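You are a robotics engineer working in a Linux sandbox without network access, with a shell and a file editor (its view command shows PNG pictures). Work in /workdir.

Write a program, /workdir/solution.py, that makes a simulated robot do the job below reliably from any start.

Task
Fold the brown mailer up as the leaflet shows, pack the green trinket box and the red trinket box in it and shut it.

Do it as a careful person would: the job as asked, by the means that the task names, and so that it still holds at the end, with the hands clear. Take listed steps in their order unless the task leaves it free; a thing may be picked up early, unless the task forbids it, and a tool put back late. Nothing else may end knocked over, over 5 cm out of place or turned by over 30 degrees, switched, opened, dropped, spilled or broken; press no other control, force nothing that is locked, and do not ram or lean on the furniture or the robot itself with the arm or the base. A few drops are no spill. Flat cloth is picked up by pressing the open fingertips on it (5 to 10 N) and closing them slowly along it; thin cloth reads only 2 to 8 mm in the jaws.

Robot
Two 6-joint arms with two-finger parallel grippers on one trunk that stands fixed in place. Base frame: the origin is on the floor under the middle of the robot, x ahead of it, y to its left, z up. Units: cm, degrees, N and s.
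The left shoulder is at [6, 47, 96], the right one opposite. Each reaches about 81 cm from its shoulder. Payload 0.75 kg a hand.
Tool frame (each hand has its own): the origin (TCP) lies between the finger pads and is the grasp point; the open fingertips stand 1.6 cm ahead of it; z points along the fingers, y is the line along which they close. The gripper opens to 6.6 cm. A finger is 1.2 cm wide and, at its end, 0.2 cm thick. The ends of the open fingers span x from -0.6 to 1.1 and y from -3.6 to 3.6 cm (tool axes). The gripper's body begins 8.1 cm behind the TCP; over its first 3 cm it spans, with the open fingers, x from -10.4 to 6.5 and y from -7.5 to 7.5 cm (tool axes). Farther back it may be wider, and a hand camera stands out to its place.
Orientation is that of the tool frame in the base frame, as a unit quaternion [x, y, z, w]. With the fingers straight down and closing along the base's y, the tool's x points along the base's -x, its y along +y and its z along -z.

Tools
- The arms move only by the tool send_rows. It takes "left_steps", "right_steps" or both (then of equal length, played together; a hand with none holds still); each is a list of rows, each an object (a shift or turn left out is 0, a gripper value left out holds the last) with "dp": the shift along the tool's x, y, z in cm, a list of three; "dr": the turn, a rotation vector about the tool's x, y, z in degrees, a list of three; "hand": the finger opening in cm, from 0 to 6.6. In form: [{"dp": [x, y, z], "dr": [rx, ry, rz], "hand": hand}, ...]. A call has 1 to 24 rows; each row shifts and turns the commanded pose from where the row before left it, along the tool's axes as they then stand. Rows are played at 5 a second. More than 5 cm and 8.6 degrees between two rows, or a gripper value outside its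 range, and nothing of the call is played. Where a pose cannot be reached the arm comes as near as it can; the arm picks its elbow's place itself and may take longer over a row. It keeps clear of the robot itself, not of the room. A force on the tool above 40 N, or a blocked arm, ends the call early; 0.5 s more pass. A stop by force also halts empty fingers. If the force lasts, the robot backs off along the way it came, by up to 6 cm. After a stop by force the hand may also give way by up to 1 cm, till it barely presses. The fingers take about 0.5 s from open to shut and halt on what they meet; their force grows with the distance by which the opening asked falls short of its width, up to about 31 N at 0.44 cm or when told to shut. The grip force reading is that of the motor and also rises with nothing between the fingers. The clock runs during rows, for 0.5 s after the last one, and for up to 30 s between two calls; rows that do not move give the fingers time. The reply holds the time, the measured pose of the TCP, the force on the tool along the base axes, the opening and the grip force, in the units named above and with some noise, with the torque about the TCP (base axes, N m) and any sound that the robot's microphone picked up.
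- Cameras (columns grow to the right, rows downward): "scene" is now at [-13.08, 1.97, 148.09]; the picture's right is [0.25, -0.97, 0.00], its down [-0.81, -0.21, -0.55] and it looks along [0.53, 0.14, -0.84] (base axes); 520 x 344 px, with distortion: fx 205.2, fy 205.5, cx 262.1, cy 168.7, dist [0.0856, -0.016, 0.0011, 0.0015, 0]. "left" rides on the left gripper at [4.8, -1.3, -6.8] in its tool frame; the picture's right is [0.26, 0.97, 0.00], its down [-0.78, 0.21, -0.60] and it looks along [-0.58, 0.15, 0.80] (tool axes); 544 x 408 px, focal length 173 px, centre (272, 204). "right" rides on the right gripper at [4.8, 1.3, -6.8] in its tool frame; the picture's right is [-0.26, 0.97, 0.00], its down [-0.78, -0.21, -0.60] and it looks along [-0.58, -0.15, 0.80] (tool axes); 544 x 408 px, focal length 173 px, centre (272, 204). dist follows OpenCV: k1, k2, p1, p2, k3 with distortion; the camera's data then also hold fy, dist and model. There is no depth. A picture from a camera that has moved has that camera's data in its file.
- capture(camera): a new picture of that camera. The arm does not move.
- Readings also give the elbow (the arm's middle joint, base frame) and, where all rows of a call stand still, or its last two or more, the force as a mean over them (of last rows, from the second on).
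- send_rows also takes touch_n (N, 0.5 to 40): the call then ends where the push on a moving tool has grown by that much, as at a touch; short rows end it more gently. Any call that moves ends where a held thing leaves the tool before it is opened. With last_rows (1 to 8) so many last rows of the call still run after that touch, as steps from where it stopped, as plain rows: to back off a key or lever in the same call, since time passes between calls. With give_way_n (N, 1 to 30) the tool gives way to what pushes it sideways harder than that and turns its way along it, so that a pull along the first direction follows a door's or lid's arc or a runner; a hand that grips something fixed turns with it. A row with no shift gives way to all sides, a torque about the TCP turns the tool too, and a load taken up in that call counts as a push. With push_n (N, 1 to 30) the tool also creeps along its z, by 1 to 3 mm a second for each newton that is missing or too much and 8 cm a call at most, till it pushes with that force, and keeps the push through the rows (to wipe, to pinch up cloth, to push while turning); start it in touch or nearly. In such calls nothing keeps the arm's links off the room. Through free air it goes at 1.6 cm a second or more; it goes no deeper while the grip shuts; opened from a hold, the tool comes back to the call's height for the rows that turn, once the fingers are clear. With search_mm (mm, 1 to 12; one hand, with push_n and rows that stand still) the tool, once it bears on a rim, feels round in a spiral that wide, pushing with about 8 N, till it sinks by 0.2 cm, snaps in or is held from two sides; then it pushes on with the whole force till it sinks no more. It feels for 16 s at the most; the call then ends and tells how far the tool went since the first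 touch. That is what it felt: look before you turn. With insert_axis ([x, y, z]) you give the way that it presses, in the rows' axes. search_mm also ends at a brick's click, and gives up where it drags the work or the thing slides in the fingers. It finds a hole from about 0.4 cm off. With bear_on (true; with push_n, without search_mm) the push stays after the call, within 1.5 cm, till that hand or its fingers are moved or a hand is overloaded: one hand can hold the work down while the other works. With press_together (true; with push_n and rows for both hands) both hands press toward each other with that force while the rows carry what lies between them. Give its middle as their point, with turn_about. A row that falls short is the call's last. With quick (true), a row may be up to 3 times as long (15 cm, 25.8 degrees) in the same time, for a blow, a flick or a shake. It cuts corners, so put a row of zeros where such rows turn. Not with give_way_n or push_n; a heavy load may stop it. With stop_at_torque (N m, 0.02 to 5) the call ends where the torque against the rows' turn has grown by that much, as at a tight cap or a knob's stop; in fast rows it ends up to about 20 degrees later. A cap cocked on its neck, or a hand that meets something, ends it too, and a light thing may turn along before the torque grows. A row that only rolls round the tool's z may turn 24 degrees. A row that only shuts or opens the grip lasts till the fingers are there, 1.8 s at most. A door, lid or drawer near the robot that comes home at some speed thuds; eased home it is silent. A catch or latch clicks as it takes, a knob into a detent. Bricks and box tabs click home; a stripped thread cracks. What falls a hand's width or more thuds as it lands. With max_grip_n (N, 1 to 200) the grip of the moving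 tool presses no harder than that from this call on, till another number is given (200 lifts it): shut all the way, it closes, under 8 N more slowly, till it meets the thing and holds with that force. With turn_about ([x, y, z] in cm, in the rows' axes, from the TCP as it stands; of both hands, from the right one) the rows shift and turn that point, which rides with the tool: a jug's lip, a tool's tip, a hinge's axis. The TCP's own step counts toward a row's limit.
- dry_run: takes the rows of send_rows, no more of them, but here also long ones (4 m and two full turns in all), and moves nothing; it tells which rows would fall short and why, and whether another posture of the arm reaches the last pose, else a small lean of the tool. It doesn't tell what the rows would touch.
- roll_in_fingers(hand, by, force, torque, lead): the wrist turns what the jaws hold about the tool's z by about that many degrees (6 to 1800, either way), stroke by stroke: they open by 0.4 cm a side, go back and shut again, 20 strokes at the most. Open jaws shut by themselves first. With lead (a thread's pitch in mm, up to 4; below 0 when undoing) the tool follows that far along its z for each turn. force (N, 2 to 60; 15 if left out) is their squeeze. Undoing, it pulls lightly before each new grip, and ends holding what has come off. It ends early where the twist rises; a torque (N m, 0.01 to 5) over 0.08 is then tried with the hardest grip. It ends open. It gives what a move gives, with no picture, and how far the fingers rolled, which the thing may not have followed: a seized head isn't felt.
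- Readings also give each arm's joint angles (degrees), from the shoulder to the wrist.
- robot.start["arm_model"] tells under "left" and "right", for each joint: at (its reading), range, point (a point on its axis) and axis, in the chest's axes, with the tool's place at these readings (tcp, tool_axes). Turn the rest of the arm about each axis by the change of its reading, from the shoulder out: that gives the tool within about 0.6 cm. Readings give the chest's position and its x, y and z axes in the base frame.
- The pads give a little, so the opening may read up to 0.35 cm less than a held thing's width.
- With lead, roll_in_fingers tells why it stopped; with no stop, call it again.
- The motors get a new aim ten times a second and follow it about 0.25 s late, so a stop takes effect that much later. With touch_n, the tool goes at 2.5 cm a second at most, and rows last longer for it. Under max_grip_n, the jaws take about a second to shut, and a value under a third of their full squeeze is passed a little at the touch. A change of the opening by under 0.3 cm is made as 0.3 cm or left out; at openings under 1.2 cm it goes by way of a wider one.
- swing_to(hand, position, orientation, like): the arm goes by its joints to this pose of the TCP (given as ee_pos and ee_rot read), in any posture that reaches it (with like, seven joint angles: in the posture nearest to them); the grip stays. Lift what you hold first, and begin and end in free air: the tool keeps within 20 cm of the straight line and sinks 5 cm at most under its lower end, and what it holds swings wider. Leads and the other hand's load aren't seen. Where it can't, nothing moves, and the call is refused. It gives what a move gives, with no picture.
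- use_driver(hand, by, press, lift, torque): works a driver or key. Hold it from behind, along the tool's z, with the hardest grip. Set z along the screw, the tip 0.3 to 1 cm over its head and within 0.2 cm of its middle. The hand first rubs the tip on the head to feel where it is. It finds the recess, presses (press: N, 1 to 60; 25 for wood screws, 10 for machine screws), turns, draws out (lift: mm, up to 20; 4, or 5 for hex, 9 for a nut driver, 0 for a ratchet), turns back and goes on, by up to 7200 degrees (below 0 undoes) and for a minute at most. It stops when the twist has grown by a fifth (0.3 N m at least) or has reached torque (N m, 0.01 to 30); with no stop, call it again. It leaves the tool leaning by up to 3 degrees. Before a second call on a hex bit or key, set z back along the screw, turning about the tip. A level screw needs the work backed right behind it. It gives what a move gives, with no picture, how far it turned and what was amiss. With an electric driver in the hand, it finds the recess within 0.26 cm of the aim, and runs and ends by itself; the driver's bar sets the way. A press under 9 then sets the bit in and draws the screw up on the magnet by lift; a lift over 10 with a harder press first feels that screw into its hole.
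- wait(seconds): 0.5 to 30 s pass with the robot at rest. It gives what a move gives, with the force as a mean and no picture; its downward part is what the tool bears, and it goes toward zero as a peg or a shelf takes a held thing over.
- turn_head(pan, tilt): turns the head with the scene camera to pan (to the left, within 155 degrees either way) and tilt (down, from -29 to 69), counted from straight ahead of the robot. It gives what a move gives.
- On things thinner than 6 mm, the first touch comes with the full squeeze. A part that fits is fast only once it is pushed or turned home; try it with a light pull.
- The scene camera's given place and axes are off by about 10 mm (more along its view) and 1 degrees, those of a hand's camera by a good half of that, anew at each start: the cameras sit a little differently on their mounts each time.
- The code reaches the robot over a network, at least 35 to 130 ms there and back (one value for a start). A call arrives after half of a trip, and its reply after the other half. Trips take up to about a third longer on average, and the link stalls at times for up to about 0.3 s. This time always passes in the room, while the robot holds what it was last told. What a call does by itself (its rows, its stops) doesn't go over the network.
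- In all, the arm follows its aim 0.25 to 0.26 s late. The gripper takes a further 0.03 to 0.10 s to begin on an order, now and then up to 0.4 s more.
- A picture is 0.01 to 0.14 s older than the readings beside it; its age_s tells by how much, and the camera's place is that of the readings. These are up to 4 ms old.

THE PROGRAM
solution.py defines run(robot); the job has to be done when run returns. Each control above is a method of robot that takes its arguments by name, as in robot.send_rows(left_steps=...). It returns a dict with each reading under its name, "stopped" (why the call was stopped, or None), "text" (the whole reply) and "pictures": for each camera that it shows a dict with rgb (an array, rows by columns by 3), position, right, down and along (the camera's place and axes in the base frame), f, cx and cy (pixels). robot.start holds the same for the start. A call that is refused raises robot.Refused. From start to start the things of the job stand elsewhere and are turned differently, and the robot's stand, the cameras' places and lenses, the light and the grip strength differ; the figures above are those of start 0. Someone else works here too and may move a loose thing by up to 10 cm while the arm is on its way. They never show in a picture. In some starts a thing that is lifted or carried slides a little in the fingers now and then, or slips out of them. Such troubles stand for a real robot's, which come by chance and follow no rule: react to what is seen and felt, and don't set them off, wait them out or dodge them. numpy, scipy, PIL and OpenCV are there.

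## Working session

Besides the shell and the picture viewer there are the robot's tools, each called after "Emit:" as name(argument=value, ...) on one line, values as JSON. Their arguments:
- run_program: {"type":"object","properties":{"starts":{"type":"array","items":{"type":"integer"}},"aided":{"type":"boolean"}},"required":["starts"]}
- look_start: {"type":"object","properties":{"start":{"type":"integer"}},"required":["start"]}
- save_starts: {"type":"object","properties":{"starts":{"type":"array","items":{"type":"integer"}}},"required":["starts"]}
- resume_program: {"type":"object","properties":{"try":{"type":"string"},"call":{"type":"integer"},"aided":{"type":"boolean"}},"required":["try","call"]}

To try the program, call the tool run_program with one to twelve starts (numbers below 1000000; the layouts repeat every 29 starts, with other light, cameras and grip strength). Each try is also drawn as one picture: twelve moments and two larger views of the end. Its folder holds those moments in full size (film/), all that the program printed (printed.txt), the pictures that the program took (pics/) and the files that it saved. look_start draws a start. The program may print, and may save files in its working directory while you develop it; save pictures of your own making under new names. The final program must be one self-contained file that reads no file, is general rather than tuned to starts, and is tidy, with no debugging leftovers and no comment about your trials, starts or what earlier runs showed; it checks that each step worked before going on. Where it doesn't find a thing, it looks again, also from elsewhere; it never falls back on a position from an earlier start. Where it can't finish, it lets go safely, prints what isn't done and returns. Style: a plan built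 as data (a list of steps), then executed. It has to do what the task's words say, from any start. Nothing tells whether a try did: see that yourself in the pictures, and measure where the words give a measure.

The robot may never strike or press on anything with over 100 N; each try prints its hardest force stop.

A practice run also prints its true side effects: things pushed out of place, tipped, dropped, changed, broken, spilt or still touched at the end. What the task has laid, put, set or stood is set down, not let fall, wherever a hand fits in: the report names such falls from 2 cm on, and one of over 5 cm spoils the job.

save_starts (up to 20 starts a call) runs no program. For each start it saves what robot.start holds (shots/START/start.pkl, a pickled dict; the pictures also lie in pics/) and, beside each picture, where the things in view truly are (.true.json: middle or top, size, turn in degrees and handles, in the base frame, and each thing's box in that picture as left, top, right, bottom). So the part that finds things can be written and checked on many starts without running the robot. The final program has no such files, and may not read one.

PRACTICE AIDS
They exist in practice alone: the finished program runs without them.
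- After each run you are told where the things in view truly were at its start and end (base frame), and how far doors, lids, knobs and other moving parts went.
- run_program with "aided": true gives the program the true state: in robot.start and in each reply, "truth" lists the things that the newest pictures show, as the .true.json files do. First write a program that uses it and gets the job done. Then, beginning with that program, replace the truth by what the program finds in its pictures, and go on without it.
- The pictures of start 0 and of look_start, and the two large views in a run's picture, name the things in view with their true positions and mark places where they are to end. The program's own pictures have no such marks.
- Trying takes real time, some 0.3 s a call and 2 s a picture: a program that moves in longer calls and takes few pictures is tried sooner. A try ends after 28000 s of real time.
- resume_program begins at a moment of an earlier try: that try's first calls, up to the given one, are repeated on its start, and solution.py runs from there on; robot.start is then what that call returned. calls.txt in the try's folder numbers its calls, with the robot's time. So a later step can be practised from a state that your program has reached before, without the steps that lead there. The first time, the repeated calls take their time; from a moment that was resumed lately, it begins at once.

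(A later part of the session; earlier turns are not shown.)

```bash
cd /workdir && ls && ls runs/069_start90 runs/069_start90/pics | head -60 && cat runs/069_start90/printed.txt
```

```text
__pycache__
b.py
build.sh
dev
dev_ctx8
final_069.py
fmt
mk.py
pics
runs
s.sh
s2.sh
shots
solution.py
start0
undef.py
v2
v2_062
v2_064
v2_068
view
runs/069_start90:
calls.txt
film
film.png
pics
printed.txt
solution.py

runs/069_start90/pics:
000_left.json
000_left.png
000_right.json
000_right.png
000_scene.json
000_scene.png
007_scene.json
007_scene.png
012_left.json
012_left.png
015_left.json
015_left.png
019_left.json
019_left.png
023_left.json
023_left.png
026_left.json
026_left.png
029_left.json
029_left.png
036_right.json
036_right.png
040_right.json
040_right.png
043_right.json
043_right.png
047_right.json
047_right.png
051_right.json
051_right.png
054_right.json
054_right.png
058_scene.json
058_scene.png
061_right.json
061_right.png
063_scene.json
063_scene.png
065_right.json
065_right.png
068_scene.json
068_scene.png
070_right.json
070_right.png
073_scene.json
073_scene.png
075_right.json
075_right.png
078_scene.json
078_scene.png
080_right.json
Giving up: the mailer does not look as it should
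Not done: draw the board aside; lift the front wall off the table; raise the front wall; lift a back ear as a handle; crease that ear; raise the back wall; fold the right back ear in; fold the right front ear in; fold the left front ear in; lift the right side flap off the table; raise the right outer wall; roll the right inner wall over the ears; press the right wall home; fold the left back ear in; lift the left side flap off the table; raise the left outer wall; roll the left inner wall over the ears; press the left wall home; pack the first trinket box; pack the second trinket box; fold the left lid wing; fold the right lid wing; fold the tuck flap; tuck the lid in; press the lid shut
```

```bash
cd /workdir && wc -l v2/*.py && cat v2/sight.py && cat v2/main.py
```

```text
   155 v2/arm.py
    34 v2/base.py
    74 v2/board.py
    72 v2/calib.py
    11 v2/ed.py
   216 v2/fold.py
   124 v2/hold.py
    25 v2/kin.py
     7 v2/lib.py
   101 v2/lid.py
    51 v2/main.py
    85 v2/model.py
   139 v2/pack.py
   196 v2/plan.py
   124 v2/rec.py
    84 v2/scene.py
    82 v2/shift.py
   126 v2/sight.py
    29 v2/steps.py
     7 v2/t_chain.py
    13 v2/t_track.py
    77 v2/track.py
    40 v2/util.py
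   103 v2/vision.py
     7 v2/x_drop.py
     5 v2/x_look.py
     9 v2/x_sab.py
    13 v2/x_swing.py
  2009 total

def hull_mask(v, parts):
    """The pixels that these bodies cover, each given by some of its points."""
    mask = np.zeros(v.rgb.shape[:2], np.uint8)
    for X in parts:
        X = X[(X - v.eye) @ v.axes[:, 2] > 2]
        if len(X) > 2: cv2.fillConvexPoly(mask, cv2.convexHull(np.clip(v.project(X), -3000, 3000).astype(np.int32)), 1)
    return mask
def arm_parts(a):
    posture = Posture(a, a.q, a.opening); side = (posture.fingers - posture.p) @ posture.R[:, 1] > 0; ball = 4 * np.vstack([np.eye(3), -np.eye(3)])
    boxes = [posture.p + (b[:3] + b[3:] * np.array(list(itertools.product((-1, 1), repeat=3)))) @ posture.R.T for b in BODY]
    return [posture.fingers[side], posture.fingers[~side], *boxes, (posture.forearm[:, None] + ball).reshape(-1, 3)]
def platform_parts():
    return [np.array([[x, y + dy, 83.3] for x in (4, 18.6) for dy in (0, 6)]) for y in range(-42, 60, 6)]
def hand_view(rig, a):
    v = View(rig.picture(a.h), *a.camera()); v.info = np.diag(1 / np.repeat([0.12, 0.25], 3) ** 2); v.arm, v.q = a, a.q.copy()
    v.hidden = finger_mask(a, v, a.opening) | hull_mask(v, arm_parts(rig.other(a)) + platform_parts()); v.classify()
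    return v
def head_view(rig):
    """A picture of the head's camera, placed as the last fit has found it or else as the robot gives it."""
    pic = rig.picture('scene'); v = View(pic, *(rig.head or (pic['position'], np.column_stack([pic['right'], pic['down'], pic['along']])))); v.arm = None
    v.info = np.diag(1 / np.repeat([0.15, 0.1] if rig.head else [1.5, 1.5], 3) ** 2)
    v.hidden = hull_mask(v, [part for a in rig.arms for part in arm_parts(a)] + platform_parts()); v.classify()
    return v

def aimed(a, target, toward, distance, spin):
    """The pose at which the hand's camera sees the target clear of the fingers. toward: from the camera to the target."""
    R = frame(toward, x=-UP) @ Rz(spin) @ rot([0, 8, 0]); return target - toward * distance - R @ (a.cam_p - TIP), R
def go_and_see(rig, w, a, target, views, need=3.0):
    """Take the hand to the best of these views of the target that is clear. views: (cost, azimuth, elevation, distance)."""
    other, found = standing(rig.other(a)), []
    for (cost, azimuth, elevation, distance), spin in itertools.product(views, (0, 25, -25)):
        q = a.solve(*aimed(a, target, -Rz(azimuth) @ [cosd(elevation), 0, sind(elevation)], distance, spin))
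        if allowed(q): found.append((cost + (spin / 40) ** 2 + strain(q), len(found), q))
    for q in itertools.islice((q for _, _, q in sorted(found) if w.room(Posture(a, q, 6.6), other=other) > need), 2):
        with contextlib.suppress(NoWay):
            travel(rig, w, a, q, 6.6); rig.settle(a, 0.6, 1); return
    stand_by(rig, w, a)
def with_both(rig, w, near, go):
    """Move both arms by go(arm), first the one nearer to a point. One that is held up draws back and goes last."""
    waiting = sorted(rig.arms, key=lambda a: np.linalg.norm(a.pose()[0] - near))
    for turn in range(6):
        if not waiting: return
        a = waiting.pop(0)
        try: go(a)
        except Trouble as trouble:
            log('  HELD UP', trouble); waiting.append(a)
            with contextlib.suppress(Trouble):
                if turn or not isinstance(trouble, NoWay): withdraw(rig, a, -4 * a.pose()[1][:, 2])
def views_of_mailer(m, a, wide):
    return [(((turn - wide) / 35) ** 2 + ((elevation - 54) / 14) ** 2 + ((distance - 28) / 8) ** 2, m.yaw - 90 + SIGN[a.h] * turn, elevation, distance)
            for turn, elevation, distance in itertools.product((25, 40, 55, 70, 85, 100), (46, 54, 62, 70), (28, 33, 38))]
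def all_views(rig, w):
    """What the three cameras see, without the trinket boxes that are packed."""
    views = [hand_view(rig, a) for a in rig.arms] + [head_view(rig)]
    for v in views: blank_out(w, v)
    return views
def look(rig, w, doubt):
    """Look at the mailer from both sides and from the head, and fit it. doubt: {crease: (angle before, angle expected)}."""
    X, owner = cloud_of(w.m); loose = LINEAGE[:, [IDX[name] for name in doubt]].any(1)[owner]; target = (X[loose if loose.any() else slice(None)].mean(0) + w.m.pos) / 2
    for wide in (65, 35, 90):
        with_both(rig, w, target, lambda a: go_and_see(rig, w, a, target, views_of_mailer(w.m, a, wide)))
        views = all_views(rig, w)
        if watched(rig, w, views, doubt, 'look', lambda: track(w, views, doubt)):
            if w.m['L'] < 14: spot_packed(w, views)
            rig.head = views[-1].eye, views[-1].axes; return
        target = w.m.pos
        if wide == 35: spot_board(w, views[-1], w.things['board'][0], 28)
    raise Lost('the mailer does not look as it should')
def glance(rig, w, **play):
    """Fit the mailer to what the cameras see from where they are."""
    views = all_views(rig, w)
    def work():
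        w.m = levelled(fit(w.m, views, {**play_of(w.m), **play}, (10, 7, 5, 3, 3))[0])
    watched(rig, w, views, {}, 'glance', work)
def check_still(rig, w):
    """See with the head's camera that the mailer lies where it was last seen."""
    views = [head_view(rig)]; here = find_mailer(views, w.m, 1, (-2, 0, 2))[0]; score, m = find_mailer(views, w.m, 12, range(-32, 33, 8))
    watched(rig, w, views, {}, 'still', lambda: None)
    if score > here + 0.1:
        log('  MOVED %.2f %.2f' % (here, score), fmt(m.pos - w.m.pos)); w.m = m; raise Moved('the mailer has moved')

def find_things(w, v):
    """The trinket boxes and their board, the leaflet and the table's edge, from the head's picture."""
    near = np.r_[w.m.pos[:2] + [20, -12], TABLE_Z + 2 * (BOARD[2] + TRINKET[2])]
    for name, reach in (('red', 34), ('green', 14)):
        score, near, yaw = find_trinket(v, name, near, reach); w.things[name] = near - TRINKET[2] * UP, Rz(yaw), TRINKET; log(name, '%.2f' % score, fmt(near), yaw)
    w.things.pop('board', None); spot_board(w, v, w.things['red'][0], 14); w.edge = find_table_edge(v, w.m.pos); leaflet = find_leaflet(v, w.m.pos)
    if leaflet: w.things['leaflet'] = leaflet
def find_blank(rig, w):
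    for pan, tilt in ((12, 52), (-15, 48), (40, 48)):
        rig.take(rig.robot.turn_head(pan=pan, tilt=tilt)); rig.head = None; v = head_view(rig)
        score, m = find_mailer([v], Mailer([40, 10, TABLE_Z + THICK / 2], np.eye(3)), 24, range(-180, 180, 4)); log('blank %.2f' % score, fmt(m.pos), m.yaw)
        if score > 1.0:
            w.m = m; find_things(w, v); return
    raise Trouble('the mailer is nowhere to be seen')
CALIBRATION_VIEWS = (10, 0, 0, 22), (35, -20, 60, 17), (20, 20, 110, 20), (40, 5, 10, 15), (25, 22, -60, 18), (15, -22, -110, 19)
def calibration_views(rig, w, a):
    """Pictures of the flat blank with the hand leaning and spun in several ways."""
    shots, s = [], SIGN[a.h]; stand_by(rig, w, rig.other(a), 4)
    for k, (lean, swing, spin, height) in enumerate(CALIBRATION_VIEWS):
        for higher, more in itertools.product((0, 4), range(0, 45, 5)):
            R = stance(a.h, w.m.pos, lean + more, s * swing, s * spin); camera = R @ a.cam_R; toward = unit(unit(camera[:, 2] - 0.45 * camera[:, 1]) - UP)
            p = w.m.at('floor', 0, 3) + toward * (height + higher) / toward[2] - R @ (a.cam_p - TIP); q = a.solve(np.maximum(p, [30, -99, TABLE_Z + 9]), R)
            if allowed(q, -5) and w.room(Posture(a, q, 6.6), other=standing(rig.other(a))) > 3.5:
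                travel(rig, w, a, q, (6.6, 4.0)[k % 2], 4); rig.settle(a, 0.3, 1); shots.append((a.opening, hand_view(rig, a))); break
    find_mount(a, shots)
    for opening, v in shots: v.hidden = finger_mask(a, v, opening); v.classify()
    return [v for _, v in shots]
def survey(rig, w):
    """Find the things, and learn from the flat blank where the hands and the cameras truly are."""
    for a in rig.arms[::-1]:
        q = a.q.copy(); inward_by = max(0, 15 - q[0]); q[[0, 5]] += inward_by; q[1] -= 1.5
        with contextlib.suppress(rig.robot.Refused): rig.swing(a, q)
        stand_by(rig, w, a, 4)
    for _ in range(3):
        find_blank(rig, w); views = [v for a in rig.arms for v in calibration_views(rig, w, a)]; stand_by(rig, w, rig.right, 4); v = head_view(rig)
        score, again = find_mailer([v], w.m, 12, range(-40, 41, 2))
        if np.linalg.norm(again.pos - w.m.pos) > 1.2 or abs(again.yaw - w.m.yaw) > 3: log('blank moved', fmt(again.pos), again.yaw); continue
        w.m, good = calibrate(rig, w.m, views); log('good', good)
        if min(good) >= 4:
            fit(w.m, [v], {}, (9, 6, 4, 3, 2), (1e-3, 1e-3), (1e-3, 1e-3), False); rig.head = v.eye, v.axes; log('head', fmt(v.eye - v.eye0), int(v.support)); find_things(w, v)
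            for name in COLOURS[::-1]:
                with contextlib.suppress(Trouble): see_trinket(rig, w, name)
            return
    raise Trouble('the cameras and the arms do not agree')

def recover(rig, w):
    """Stop pushing, let go of the mailer and draw the hands back from it."""
    near = [a for a in rig.arms if np.linalg.norm(cloud_of(w.m)[0] - a.pose()[0], axis=1).min() < 7 or w.room(Posture(a, a.q, a.opening)) < 1.0]
    for a in rig.arms: a.gripping, a.held = False, None
    with contextlib.suppress(Trouble):
        if near: rig.play({a: [(a.q, min(6.6, a.opening + 1.5) if a.opening > 0.1 else None, np.zeros(3))] * 3 for a in near}, max_grip_n=200)
    for a in near:
        with contextlib.suppress(Trouble): withdraw(rig, a, -6 * a.pose()[1][:, 2])
def attempt(rig, w, step, ahead, settled):
    """One go at a step, or at sliding the mailer to where the steps ahead can be done. Returns whether the step itself was tried."""
    if not settled:
        path = better_place(rig, w, ahead)
        if path:
            slide(rig, w, path); return False
    stroke = step.plan(rig, w, *step.subject) if step.plan else None
    if stroke: describe(w, stroke)
    heard = rig.clicks
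    try: step.action(rig, w, stroke, *step.subject)
    finally: w.clicks[step.subject[0] if step.subject else None] += rig.clicks - heard
    w.m = w.m.copy(**step.result)
    return True
def execute(rig, w, plan):
    while True:
        todo = [step for step in plan if not step.done(w)]
        if not todo: return
        step = todo[0]; checkpoint(rig, w); log('##', step.what, BASE[0] + len(LOG) - 1); before = w.m; settled = w.stage == step.stage; w.tries[step.what] += settled or 0.4
        if w.tries[step.what] > 9: raise Trouble('could not ' + step.what)
        try:
            if attempt(rig, w, step, [later for later in todo if later.stage == step.stage], settled): w.stage = step.stage
        except NoRoom as trouble:
            log('  NOROOM', trouble); w.stage = None; recover(rig, w)
        except Trouble as trouble:
            log('  TROUBLE', trouble); recover(rig, w)
        look(rig, w, {name: (before[name], angle) for name, angle in step.result.items()})
        w.failed, w.tried = [] if step.done(w) else w.failed + w.tried, []
        if stop_here(step, w): checkpoint(rig, w); return
def give_up(rig, w, trouble):
    """Let go, and leave the board where it was."""
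    print('Giving up:', trouble); log('GIVE UP', traceback.format_exc()); recover(rig, w)
    for _ in range(2):
        with contextlib.suppress(Trouble, Lost): execute(rig, w, [BOARD_BACK])
def run(robot):
    resumed(robot); rig, w = Rig(robot), World(Mailer([40, 10, TABLE_Z + THICK / 2], np.eye(3)))
    try:
        if not restore(rig, w): survey(rig, w); look(rig, w, {})
        execute(rig, w, PLAN)
    except Exception as trouble: give_up(rig, w, trouble)
    save_log()
    with_both(rig, w, w.m.pos, lambda a: stand_by(rig, w, a)); left = [step.what for step in PLAN if not step.done(w)]
    print('Not done: ' + '; '.join(left) if left else 'The mailer is folded, packed and shut.')
```

View /workdir/runs/069_start90/film.png

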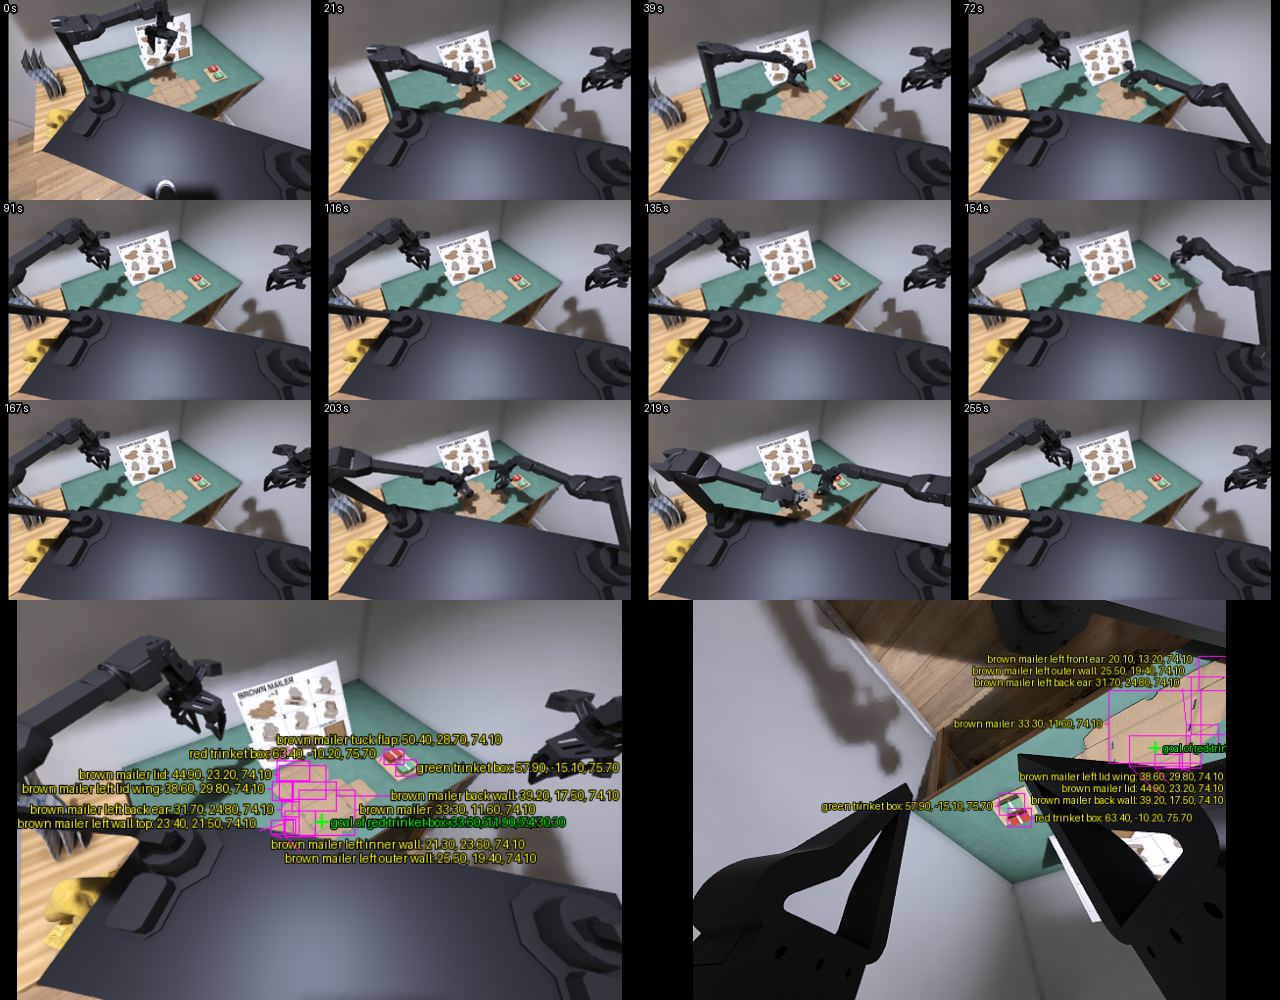

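```bash
cd /workdir && cat v2/track.py v2/vision.py v2/calib.py; ls runs/069_start90/pics | grep png | tr '\n' ' '
```

```text
def box_corners(centre, axes, half): return centre + (half * np.array(list(itertools.product((-1, 1), repeat=3)))) @ axes.T
def blank_out(w, v):
    """Take no note of where the view shows a packed trinket box."""
    boxes = hull_mask(v, [box_corners(centre, axes, half + 0.4) for centre, axes, half in map(w.things.get, w.packed)])
    v.kind[..., 1:] *= 1 - boxes[..., None] * (w.m['L'] < 68)
def weigh_pixels(w, v):
    """What each pixel adds (in square cm) where the model covers it: less if it shows no card, more if it does and the table should lie behind."""
    point, normal = w.edge; angles = np.radians(np.arange(0, 360, 6)); ring = w.m.pos + 34 * np.c_[np.cos(angles), np.sin(angles), 0 * angles]
    ring -= np.minimum((ring - point) @ normal - 1, 0)[:, None] * normal; ahead = v.axes[:, 2]; level = ahead * [1, 1, 0]
    ring -= np.minimum((ring - v.eye) @ ahead - 4, 0)[:, None] * level / max(level @ level, 0.05)
    table = hull_mask(v, [ring]) & ~hull_mask(v, [box_corners(centre, axes, half + 0.8) for name, (centre, axes, half) in w.things.items() if name != 'platform' and name not in w.packed])
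    v.worth = (v.kind[..., 0] * table - v.kind[..., 1]) * np.float32((w.m.pos - v.eye) @ ahead / v.f[0]) ** 2
def agreement(m, views):
    """How well the mailer's area and contour match the views."""
    total, polygons = 0.0, corners(m)
    for v in views:
        _, u, n, behind = outline(v, m.frames()); trust = 1.0 if v.arm else 0.4
        total += trust * 0.7 * cv2.sumElems(v.worth * draw([v.project(P) for P in polygons], v.worth.shape))[0]
        if len(u):
            known = sample(v.kind, u + 2.5 * n)[:, :2].sum(1); known = np.where(behind, known, sample(v.kind, u - 2.5 * n)[:, :2].sum(1) * sample(v.kind, u + 2.5 * n)[:, 1] + sample(v.kind, u + 2.5 * n)[:, 0] * 0.5)
            total += trust * (edge_scores(v, u, n, behind, 2)[0].max(1) - 0.35 * np.minimum(known, 1)).sum()
    return total
RANGES = {'F': (0, 110, 5), 'B': (0, 94, 2), 'L': (0, 98, 2.5), 'T': (0, 125, 6), 'e': (-54, 94, 6), 'w': (-6, 94, 6), 'o': (0, 92, 4), 't': (0, 100, 6), 'i': (0, 180, 6)}
def scan(m, name, views, likely):
    """The mailer with the angle of one crease, or the curl of a side flap, that matches the views best. likely: the angles expected, the likeliest first."""
    if name[-1] == 'o' and len(likely) > 1:
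        flap = lambda outer, rolled: levelled(m.copy(**{name: outer, name[0] + 't': rolled, name[0] + 'i': 0}))
        shapes = [flap(90, 180)] + [flap(outer, rolled) for outer in range(0, 73, 9) for rolled in range(0, 45 + 3 * outer // 2, 15)]
    else: shapes = [m.copy(**{name: angle}) for angle in np.arange(*RANGES[name[-1]]) if len(likely) > 1 or abs(angle - m[name]) < 30]
    if name == 'L' and likely[0] > 68: shapes += [m.copy(L=angle, T=176 - angle) for angle in np.arange(62, 86, 2.5)]
    shapes = [m] + [shape for shape in shapes if corners(shape)[IDX[name]][:, 2].min() > TABLE_Z - 0.3]
    return max(shapes, key=lambda shape: agreement(shape, views) - min(abs(shape[name] - angle) + 8 * i for i, angle in enumerate(likely)) / 6)
def held_fast(m):
    """The creases that keep their angle because a side wall is rolled in, or the lid tucked in."""
    sides = [side for side in 'lr' if m[side + 'o'] > 75]
    return [side + part for side in sides for part in ('o', 't', 'i', 'fe', 'be')] + ['F', 'B'][:len(sides)] + ['lw', 'rw'] * int(m['L'] > 68)
def play_of(m):
    """How far each crease may have gone by itself: one that is still flat hardly moves."""
    return {**{name: 2.5 if m[name] else 0.6 for name in NAMES}, **dict.fromkeys(held_fast(m), 0.01)}
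def levelled(m):
    """The mailer standing level, with no crease bent the wrong way, those that are nearly flat quite so, and those that are held fast square."""
    angles = np.clip(m.ang, *np.transpose([(0, 0)] + [RANGES[name[-1]][:2] for name in NAMES[1:]])); m = Mailer(m.pos, Rz(m.yaw), angles * (abs(angles) > 2.5))
    for side in 'lr':
        rolled = m[side + 't'] + m[side + 'i']; m[side + 't'] = min(0.82 * rolled, 20 + 0.45 * rolled); m[side + 'i'] = rolled - m[side + 't']
    return m.copy(**dict.fromkeys(held_fast(m), 90))
def refit(m, views, doubt):
    """The mailer's place by the panels that have stayed as they were, then the angles of the others, then all together."""
    loose = LINEAGE[:, [IDX[name] for name in doubt if len(doubt[name]) > 1]].any(1)
    for v in views: v.eye, v.axes = v.eye0, v.axes0
    m = fit(m, views, play_of(m), (14, 9, 6, 4), (1.5, 5.0), skip=loose)[0]
    for name in sorted(doubt, key=lambda name: (name[-1] != 'o', IDX[name])):
        if name[-1] == 'o' or name not in held_fast(m): m = scan(m, name, views, doubt[name][::-1] if name[-1] not in 'ti' else (m[name],))
    for ear in ('lfe', 'lbe', 'rfe', 'rbe'):
        if m[ear] > 55 and ear not in (*doubt, *held_fast(m)): m = scan(m, ear, views, (m[ear],))
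    spread = {**play_of(m), **{name: 2.0 if name[-1] == 'i' else 6.0 for name in doubt if name not in held_fast(m)}}
    m = levelled(fit(m, views, spread, (5, 3, 3))[0])
    return agreement(m, views), mismatch(m, views) + max(0, 160 - sum(v.support for v in views if v.arm)), m, [(v.eye, v.axes) for v in views]
def mismatch(m, views):
    """The area (square cm) at which the mailer and the hands' views disagree."""
    wrong = 0.0
    for v in views:
        inside = draw([v.project(P) for P in corners(m)], v.worth.shape); rim = around(inside, 2) | around(1 - inside, 2)
        wrong += float((np.maximum(v.worth * (1 - 2.0 * inside), 0) * (1 - rim)).sum())
    return wrong
def track(w, views, doubt):
    """Fit the mailer to the views; if it doesn't match, search farther and doubt more. Returns whether it matches. doubt: {crease: (angle before, angle expected)}."""
    for v in views: weigh_pixels(w, v)
    found = [refit(w.m, views, doubt)]; unsure = {side + 'o': (50, 90) for side in 'lr' if rolled_in(w.m, side) and not seated(w, side)}
    for start in (w.m, w.m.copy(**{name: angles[0] for name, angles in doubt.items()})):
        if found[-1][1] < 45: break
        m = find_mailer(views, find_mailer(views, start, 14, range(-60, 61, 6))[1], 3, range(-6, 7, 2))[1]
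        found.append(refit(m, views, {**{name: (m[name],) for name in NAMES[1:]}, **unsure, **doubt}))
    _, wrong, m, cameras = max(found, key=lambda fitted: fitted[0] - 15 * (fitted is not found[0])); w.m = m if wrong < 110 else w.m.placed(*m.pos[:2], m.yaw)
    for v, camera in zip(views, cameras): v.eye, v.axes = camera
    if wrong > 25 or len(found) > 1: log('    mis', [int(mismatch(w.m, [v])) for v in views], len(found))
    return wrong < 110

TABLE_HUE = np.array([-0.33, 0.08], np.float32)
FINGER = np.array([[1.491, 1.47, -1.5], [0.863, 0.174, 1.516], [0.863, 0, 1.516], [-0.096, 0, 1.491], [-1.675, 0.429, -3.0]])
def sample(img, uv):
    uv = np.asarray(uv, np.float32); flat = uv.reshape(-1, uv.shape[-2], 2) if uv.ndim > 2 else uv[None]
    out = cv2.remap(img, flat[..., 0], flat[..., 1], cv2.INTER_LINEAR, borderMode=cv2.BORDER_REPLICATE)
    return out.reshape(uv.shape[:-1] + img.shape[2:])
def ramp(x, a, b): return np.clip((x - a) / (b - a), 0, 1)
def chroma(rgb):
    g = np.log(cv2.GaussianBlur(rgb.astype(np.float32), (0, 0), 0.7) + 4)
    return np.dstack([g[..., 0] - g[..., 1], g[..., 1] - g[..., 2]])

class View:
    """A picture with the place of its camera."""
    def __init__(s, pic, eye, axes):
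        s.rgb = pic['rgb']; s.eye = np.array(eye, float); s.axes = np.array(axes, float)
        s.f = np.array([pic['f'], pic.get('fy', pic['f'])]); s.c = np.array([pic['cx'], pic['cy']]) - 0.5
        s.dist = pic.get('dist'); s.eye0, s.axes0 = s.eye.copy(), s.axes.copy()
        s.info = np.diag(1 / np.array([1.5] * 3 + [4.0] * 3) ** 2)
        s.img = cv2.GaussianBlur(s.rgb.astype(np.float32), (0, 0), 0.5); s.hidden = np.zeros(s.rgb.shape[:2], np.uint8)
    def project(s, X):
        x = (np.asarray(X) - s.eye) @ s.axes; u = x[..., :2] / np.maximum(x[..., 2:], 0.05)
        if s.dist is not None:
            k1, k2, p1, p2, k3 = s.dist; a, b = u[..., 0], u[..., 1]; r = np.minimum(a * a + b * b, 3.0); k = 1 + r * (k1 + r * (k2 + r * k3))
            u = np.stack([a * k + 2 * p1 * a * b + p2 * (r + 2 * a * a), b * k + p1 * (r + 2 * b * b) + 2 * p2 * a * b], -1)
        return s.c + s.f * u
    def classify(s):
        """How much each pixel looks like card, like something behind it, like the green table; the table gives the white balance."""
        c = chroma(s.rgb); s.lum = lum = s.img.mean(-1); seen = 1.0 - s.hidden; table = (c[..., 0] < -0.18) & (lum > 30) & (s.hidden == 0)
        s.hue = c = c - (np.median(c[table], 0) - TABLE_HUE if table.sum() > 500 else 0); s.bright = np.percentile(lum[table], 80) if table.sum() > 500 else 120.0
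        card = ramp(c[..., 0], 0.0, 0.1) * ramp(c[..., 1], 0.05, 0.14) * ramp(c[..., 0], 0.7, 0.55) * ramp(lum, 8, 16)
        green = ramp(c[..., 0], -0.1, -0.22) * ramp(c[..., 1], -0.12, -0.04) * ramp(lum, 8, 14)
        pale = ramp(lum / s.bright, 0.55, 0.75) * ramp(c[..., 0], 0.1, 0.04)
        s.kind = (np.dstack([card, np.maximum(green, pale), green]) * seen[..., None]).astype(np.float32)
    def inside(s, u, margin=4):
        h, w = s.rgb.shape[:2]
        return (u[..., 0] > margin) & (u[..., 0] < w - 1 - margin) & (u[..., 1] > margin) & (u[..., 1] < h - 1 - margin)

def rim_points(frames, ix):
    R, t = frames[:2]; k = RIM_OWNER[ix]
    return np.einsum('nij,nj->ni', R[k], RIM[ix]) + t[k]
def outline(v, frames):
    """The card's visible contour: rim numbers, pixels, outward normals and whether more card lies behind."""
    R = frames[0][RIM_OWNER]; X = rim_points(frames, slice(None)); d = X - v.eye; z = d @ v.axes[:, 2]
    out = np.einsum('nij,nj->ni', R, RIM_OUT); up = R[:, :, 2] * RIM_FACE[:, None]; u = v.project(X)
    ix = np.flatnonzero(((d * out).sum(1) * (d * up).sum(1) < 0) & (z > 1.5) & v.inside(u))
    X, d, z, u, out, up = X[ix], d[ix], z[ix], u[ix], out[ix], up[ix]
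    tang = np.cross(up, out); side = np.cross(d, tang); side /= np.linalg.norm(side, axis=1)[:, None] + 1e-9
    side *= np.sign((side * (out + up)).sum(1))[:, None]
    t2 = v.project(X + 0.02 * tang) - u; length = np.linalg.norm(t2, axis=1) + 1e-9; n = np.c_[t2[:, 1], -t2[:, 0]] / length[:, None]
    n *= np.sign((n * (v.project(X + 0.02 * side) - u)).sum(1))[:, None]
    px = (z / v.f[0])[:, None]; rays = np.vstack([d, d + side * px * 2.5])
    depth, panel = cast(frames, v.eye, rays); m = len(ix); dist = np.linalg.norm(d, axis=1)
    gap = (depth[m:] - 1) * dist; behind = np.isfinite(gap)
    ok = ((depth[:m] - 1) * dist > -0.25) & (gap > 0.7) & (length > 0.04)
    return ix[ok], u[ok], n[ok], behind[ok]
def edge_scores(v, u, n, behind, reach):
    """How much each place along the normals n through the pixels u looks like an edge of the card, and the colours there."""
    s = np.arange(-reach - 3, reach + 4.0); P = u[:, None] + n[:, None] * s[:, None]; t = np.c_[-n[:, 1], n[:, 0]][:, None]
    rgb = sum(sample(v.img, P + k * t) for k in (-1.2, 0, 1.2)) / 3; kind = sample(v.kind, P) * v.inside(P, 0)[..., None]
    before = lambda a: (a[:, 1:-5] + a[:, 2:-4]) / 2; after = lambda a: (a[:, 4:-2] + a[:, 5:-1]) / 2
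    card, back = kind[..., 0], kind[..., 1]; lum = np.log(rgb.mean(-1) + 6)
    step = abs(after(lum) - before(lum)); both = np.minimum(before(card), after(card))
    score = np.where(behind[:, None], both * step / (step + 0.1), before(card) * after(back))
    return score * (1 - 0.4 * (s[3:-3] / (reach + 0.5)) ** 2), rgb
def find_edges(v, frames, reach, inner=True, skip=None):
    """The card's edges near the model's contour: rim numbers, pixels, normals and weights."""
    ix, u, n, behind = outline(v, frames); keep = (inner | ~behind) & (True if skip is None else ~skip[RIM_OWNER[ix]])
    ix, u, n, behind = ix[keep], u[keep], n[keep], behind[keep]
    if len(ix) == 0: return ix, u, n, np.zeros(0)
    score, rgb = edge_scores(v, u, n, behind, reach); k = score.argmax(1); i = np.arange(len(k))
    win = rgb[i[:, None], k[:, None] + np.arange(7)]; dc = win[:, 5:].mean(1) - win[:, :2].mean(1)
    g = np.maximum((np.diff(win, axis=1) * dc[:, None]).sum(-1), 0); g = np.maximum(g - 0.15 * g.max(1, keepdims=True), 0)
    off = k - reach + (g * (np.arange(6) - 2.5)).sum(1) / (g.sum(1) + 1e-6)
    w = np.where(behind, 0.3, 1) * ramp(score[i, k], 0.25, 0.6); ok = w > 0
    return ix[ok], (u + n * off[:, None])[ok], n[ok], w[ok]

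def fit(m, views, spread, reaches=(12, 8, 5, 3, 3), move=(1.0, 3.0), lift=(0.02, 0.1), inner=True, skip=None):
    """Fit the mailer and the cameras' places to the edges in the views. Returns the mailer and its covariance."""
    m0, m = m, m.copy(); n = len(NAMES); size = 5 + n + 6 * len(views); deg = math.pi / 180
    sd = np.r_[move[0], move[0], lift[0], lift[1], lift[1], move[1], [spread.get(k, spread.get('*', 0.01)) for k in NAMES[1:]]]
    for reach in reaches:
        frames = m.frames(); found = [find_edges(v, frames, reach, inner and reach < 9, skip) for v in views]
        for it in range(3):
            frames = m.frames(); H = np.zeros((size, size)); g = np.zeros(size); own = np.arange(5 + n)
            H[own, own] = 1 / sd ** 2; g[own] = np.r_[m.pos - m0.pos, rv(m.R @ m0.R.T), (m.ang - m0.ang)[1:]] / sd ** 2
            for j, (v, (ix, target, normal, w)) in enumerate(zip(views, found)):
                cam = 5 + n + 6 * j + np.arange(6); H[np.ix_(cam, cam)] += v.info
                g[cam] += v.info @ np.r_[v.eye - v.eye0, rv(v.axes @ v.axes0.T)]
                v.support = 0.0; v.hits = np.zeros(n)
                if len(ix) == 0: continue
                X = rim_points(frames, ix); u = v.project(X); r = ((u - target) * normal).sum(1)
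                G = np.stack([((v.project(X + 0.01 * e) - u) * normal).sum(1) * 100 for e in np.eye(3)], 1)
                hinge = (np.cross(X[:, None] - frames[3][None, 1:], G[:, None]) * frames[2][None, 1:]).sum(-1) * LINEAGE[RIM_OWNER[ix], 1:]
                J = np.c_[G, np.cross(X - m.pos, G) * deg, hinge * deg, -G, -np.cross(X - v.eye, G) * deg]
                scale = max(0.8, reach / 3.5); W = w / (1 + (r / scale) ** 2) ** 2 / (1.2 * scale ** 0.5) ** 2
                both = np.r_[own, cam]; H[np.ix_(both, both)] += J.T @ (J * W[:, None]); g[both] += J.T @ (W * r)
                v.hits = np.bincount(RIM_OWNER[ix], w * (abs(r) < 1.2), n); v.support = float(v.hits.sum())
            d = -np.linalg.solve(H, g)
            m.pos += d[:3]; m.R = rot(d[3:6]) @ m.R; m.ang[1:] += d[6:5 + n]
            for v, e in zip(views, d[5 + n:].reshape(-1, 6)):
                v.eye = v.eye + e[:3]; v.axes = rot(e[3:]) @ v.axes
    return m, np.linalg.inv(H)

def finger_pixels(h, mount, X, view):
    x = (X - CAM_P[h] - mount[:3]) @ (rot(mount[3:]) @ CAM_R[h]); return view.c + view.f * x[..., :2] / x[..., 2:]
def finger_edges(h, mount, opening, view):
    U, N = [], []
    for side in (1, -1):
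        P = (FINGER + [0, opening / 2, 0]) * [1, side, 1]
        for i, t in ((0, np.linspace(0.06, 0.94, 14)), (2, np.linspace(0.25, 0.75, 5)), (3, np.linspace(0.06, 0.94, 18))):
            u = finger_pixels(h, mount, P[i] + (P[i + 1] - P[i]) * t[:, None], view); d = unit(u[-1] - u[0])
            U.append(u); N.append(np.tile(np.array([-d[1], d[0]]) * side, (len(t), 1)))
    return np.vstack(U), np.vstack(N)
def finger_mask(a, view, opening):
    mask = np.zeros(view.rgb.shape[:2], np.uint8)
    body = np.vstack([FINGER, [[1.5, 0.3, -1.5], [2.3, 0.5, -3.2], [2.3, 2.2, -3.2], [-1.9, 2.2, -4.4], [-1.9, 0.6, -4.4], [2.4, 0.6, -5.8], [2.4, 2.2, -5.8]]])
    for side in (1, -1):
        x = ((body + [0, opening / 2, 0]) * [1, side, 1] - a.cam_p) @ a.cam_R; u = view.c + view.f * x[:, :2] / np.maximum(x[:, 2:], 0.4)
        for part in (u[:6], u[[0, 4, 5, 6, 7, 8, 9, 10, 11]]): cv2.fillConvexPoly(mask, cv2.convexHull(np.round(part).astype(np.int32)), 1)
    return cv2.dilate(mask, np.ones((3, 3), np.uint8))
def find_mount(a, shots):
    """Where the camera sits on the hand, from the fingers' outline. shots: [(opening, view)]."""
    view = shots[0][1]; groups = {}
    for opening, v in shots: groups.setdefault(round(opening), []).append((opening, v.rgb))
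    images = [(np.mean([o for o, _ in g]), np.max([im for _, im in g], 0).astype(np.float32).mean(-1)) for g in groups.values()]
    mount, rng = np.zeros(6), np.random.default_rng(0); sd = np.array([0.55, 0.55, 0.6, 0.45, 0.45, 0.45])
    for width, spread, count in ((5, 1.0, 700), (3, 0.3, 250), (1.5, 0.1, 200)):
        soft = [(o, cv2.GaussianBlur(np.log(g + 10), (0, 0), width * 0.7)) for o, g in images]
        def score(x):
            edges = [(g, *finger_edges(a.h, x, o, view)) for o, g in soft]
            return sum(np.clip(sample(g, U + N * width) - sample(g, U - N * width), -1, 1).sum() for g, U, N in edges)
        best = score(mount)
        for i in range(count):
            x = rng.normal(size=6) * sd * spread if spread == 1 and i < 400 else mount + rng.normal(size=6) * sd * spread * 0.3
            if score(x) > best: best, mount = score(x), x
    for reach in (7, 5, 3, 3):
        found, t = [], np.arange(-reach, reach + 0.01, 0.25)
        for o, g in images:
            U, N = finger_edges(a.h, mount, o, view); line = sample(cv2.GaussianBlur(g, (0, 0), 0.6), U[:, None] + N[:, None] * t[:, None])
            d = line[:, 4:] - line[:, :-4]; top = d.max(1, keepdims=True)
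            w = np.maximum(d - 0.6 * top, 0) * (abs(np.arange(d.shape[1]) - d.argmax(1)[:, None]) < 6)
            found.append((o, U + N * ((w * t[2:-2]).sum(1) / (w.sum(1) + 1e-9))[:, None], N, ramp(top[:, 0], 5, 20)))
        miss = lambda x: np.concatenate([((finger_edges(a.h, x, o, view)[0] - T) * N).sum(1) * w for o, T, N, w in found] + [0.3 * x / sd])
        for _ in range(3):
            r = miss(mount); J = np.array([(miss(mount + 1e-3 * e) - r) * 1e3 for e in np.eye(6)]).T
            w = 1 / (1 + (r * 5 / reach) ** 2); w[-6:] = 1; mount = mount - np.linalg.solve(J.T @ (J * w[:, None]), J.T @ (w * r))
    a.cam_p, a.cam_R = CAM_P[a.h] + mount[:3], rot(mount[3:]) @ CAM_R[a.h]
    log('mount', a.h, fmt(mount, 2), '%.2f' % np.median(abs(r)))
    return np.median(abs(r)) < 0.6

def calibrate(rig, m, views):
    """Joint offsets of both arms and the flat blank's place, from views of it."""
    n = 12; sd = np.r_[5.0, 5, 10, np.tile([2.0, 1.2, 1.5, 3.5, 3, 2.5] + [0.1] * 3 + [0.06] * 3, 2)]; x = np.zeros(3 + 2 * n); m0 = m.copy()
    def apply(x):
        for a, y in zip(rig.arms, x[3:].reshape(2, n)): a.zero, a.base, a.tip = y[:6], y[6:9], TIP + y[9:]
        return Mailer(m0.pos + [x[0], x[1], 0], Rz(x[2]) @ m0.R)
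    for reaches, sure in (((36, 26, 18, 12, 8, 5, 3), (1.5, 4.0)), ((14, 9, 6, 4, 3), (0.7, 1.5)), ((5, 3, 3), (0.7, 1.5))):
        seen = []
        for v in views:
            v.eye0, v.axes0 = v.eye, v.axes = v.arm.camera(v.q); v.info = np.diag(1 / np.repeat(sure, 3) ** 2)
            C = fit(m, [v], {}, reaches, (1e-3, 1e-3), (1e-3, 1e-3), False)[1][-6:, -6:]
            if v.support > 30: seen.append((v, (v.eye - m.pos) @ m.R, m.R.T @ v.axes, np.linalg.cholesky(np.linalg.inv(4 * C + np.diag(np.repeat([0.05, 0.1], 3) ** 2))).T))
        def miss(x):
            mm = apply(x); out = []
            for v, eye, axes, W in seen:
                e, A = v.arm.camera(v.q); out.append(W @ np.r_[e - mm.pos - mm.R @ eye, rv(A @ (mm.R @ axes).T)])
            return np.array(out).reshape(-1, 6)
        for it in range(8):
            r = miss(x); J = np.array([(miss(x + 1e-2 * e) - r).ravel() * 100 for e in np.eye(len(x))]).T
            size = np.linalg.norm(r, axis=1); w = np.repeat(1 / (1 + (size / max(3.0, 1.5 * np.median(size))) ** 2) ** 2, 6)
            x = x - np.linalg.solve(J.T @ (J * w[:, None]) + np.diag(1 / sd ** 2), J.T @ (w * r.ravel()) + x / sd ** 2)
        m = apply(x)
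    log('cal', fmt(size), [int(v.support) for v in views]); log('cal', fmt(x[:3]), '|', fmt(x[3:9]), '|', fmt(x[15:21]))
    return m, [sum(v.arm is a and e < 5 for (v, *_), e in zip(seen, size)) for a in rig.arms]
000_left.png 000_right.png 000_scene.png 007_scene.png 012_left.png 015_left.png 019_left.png 023_left.png 026_left.png 029_left.png 036_right.png 040_right.png 043_right.png 047_right.png 051_right.png 054_right.png 058_scene.png 061_right.png 063_scene.png 065_right.png 068_scene.png 070_right.png 073_scene.png 075_right.png 078_scene.png 080_right.png 083_scene.png 085_right.png 088_right.png 090_scene.png 092_right.png 095_scene.png 097_right.png 099_scene.png 101_right.png 103_scene.png 105_right.png 107_scene.png 109_right.png 112_left.png 113_right.png 115_scene.png 119_left.png 120_right.png 121_scene.png 126_left.png 127_right.png 128_scene.png 
```

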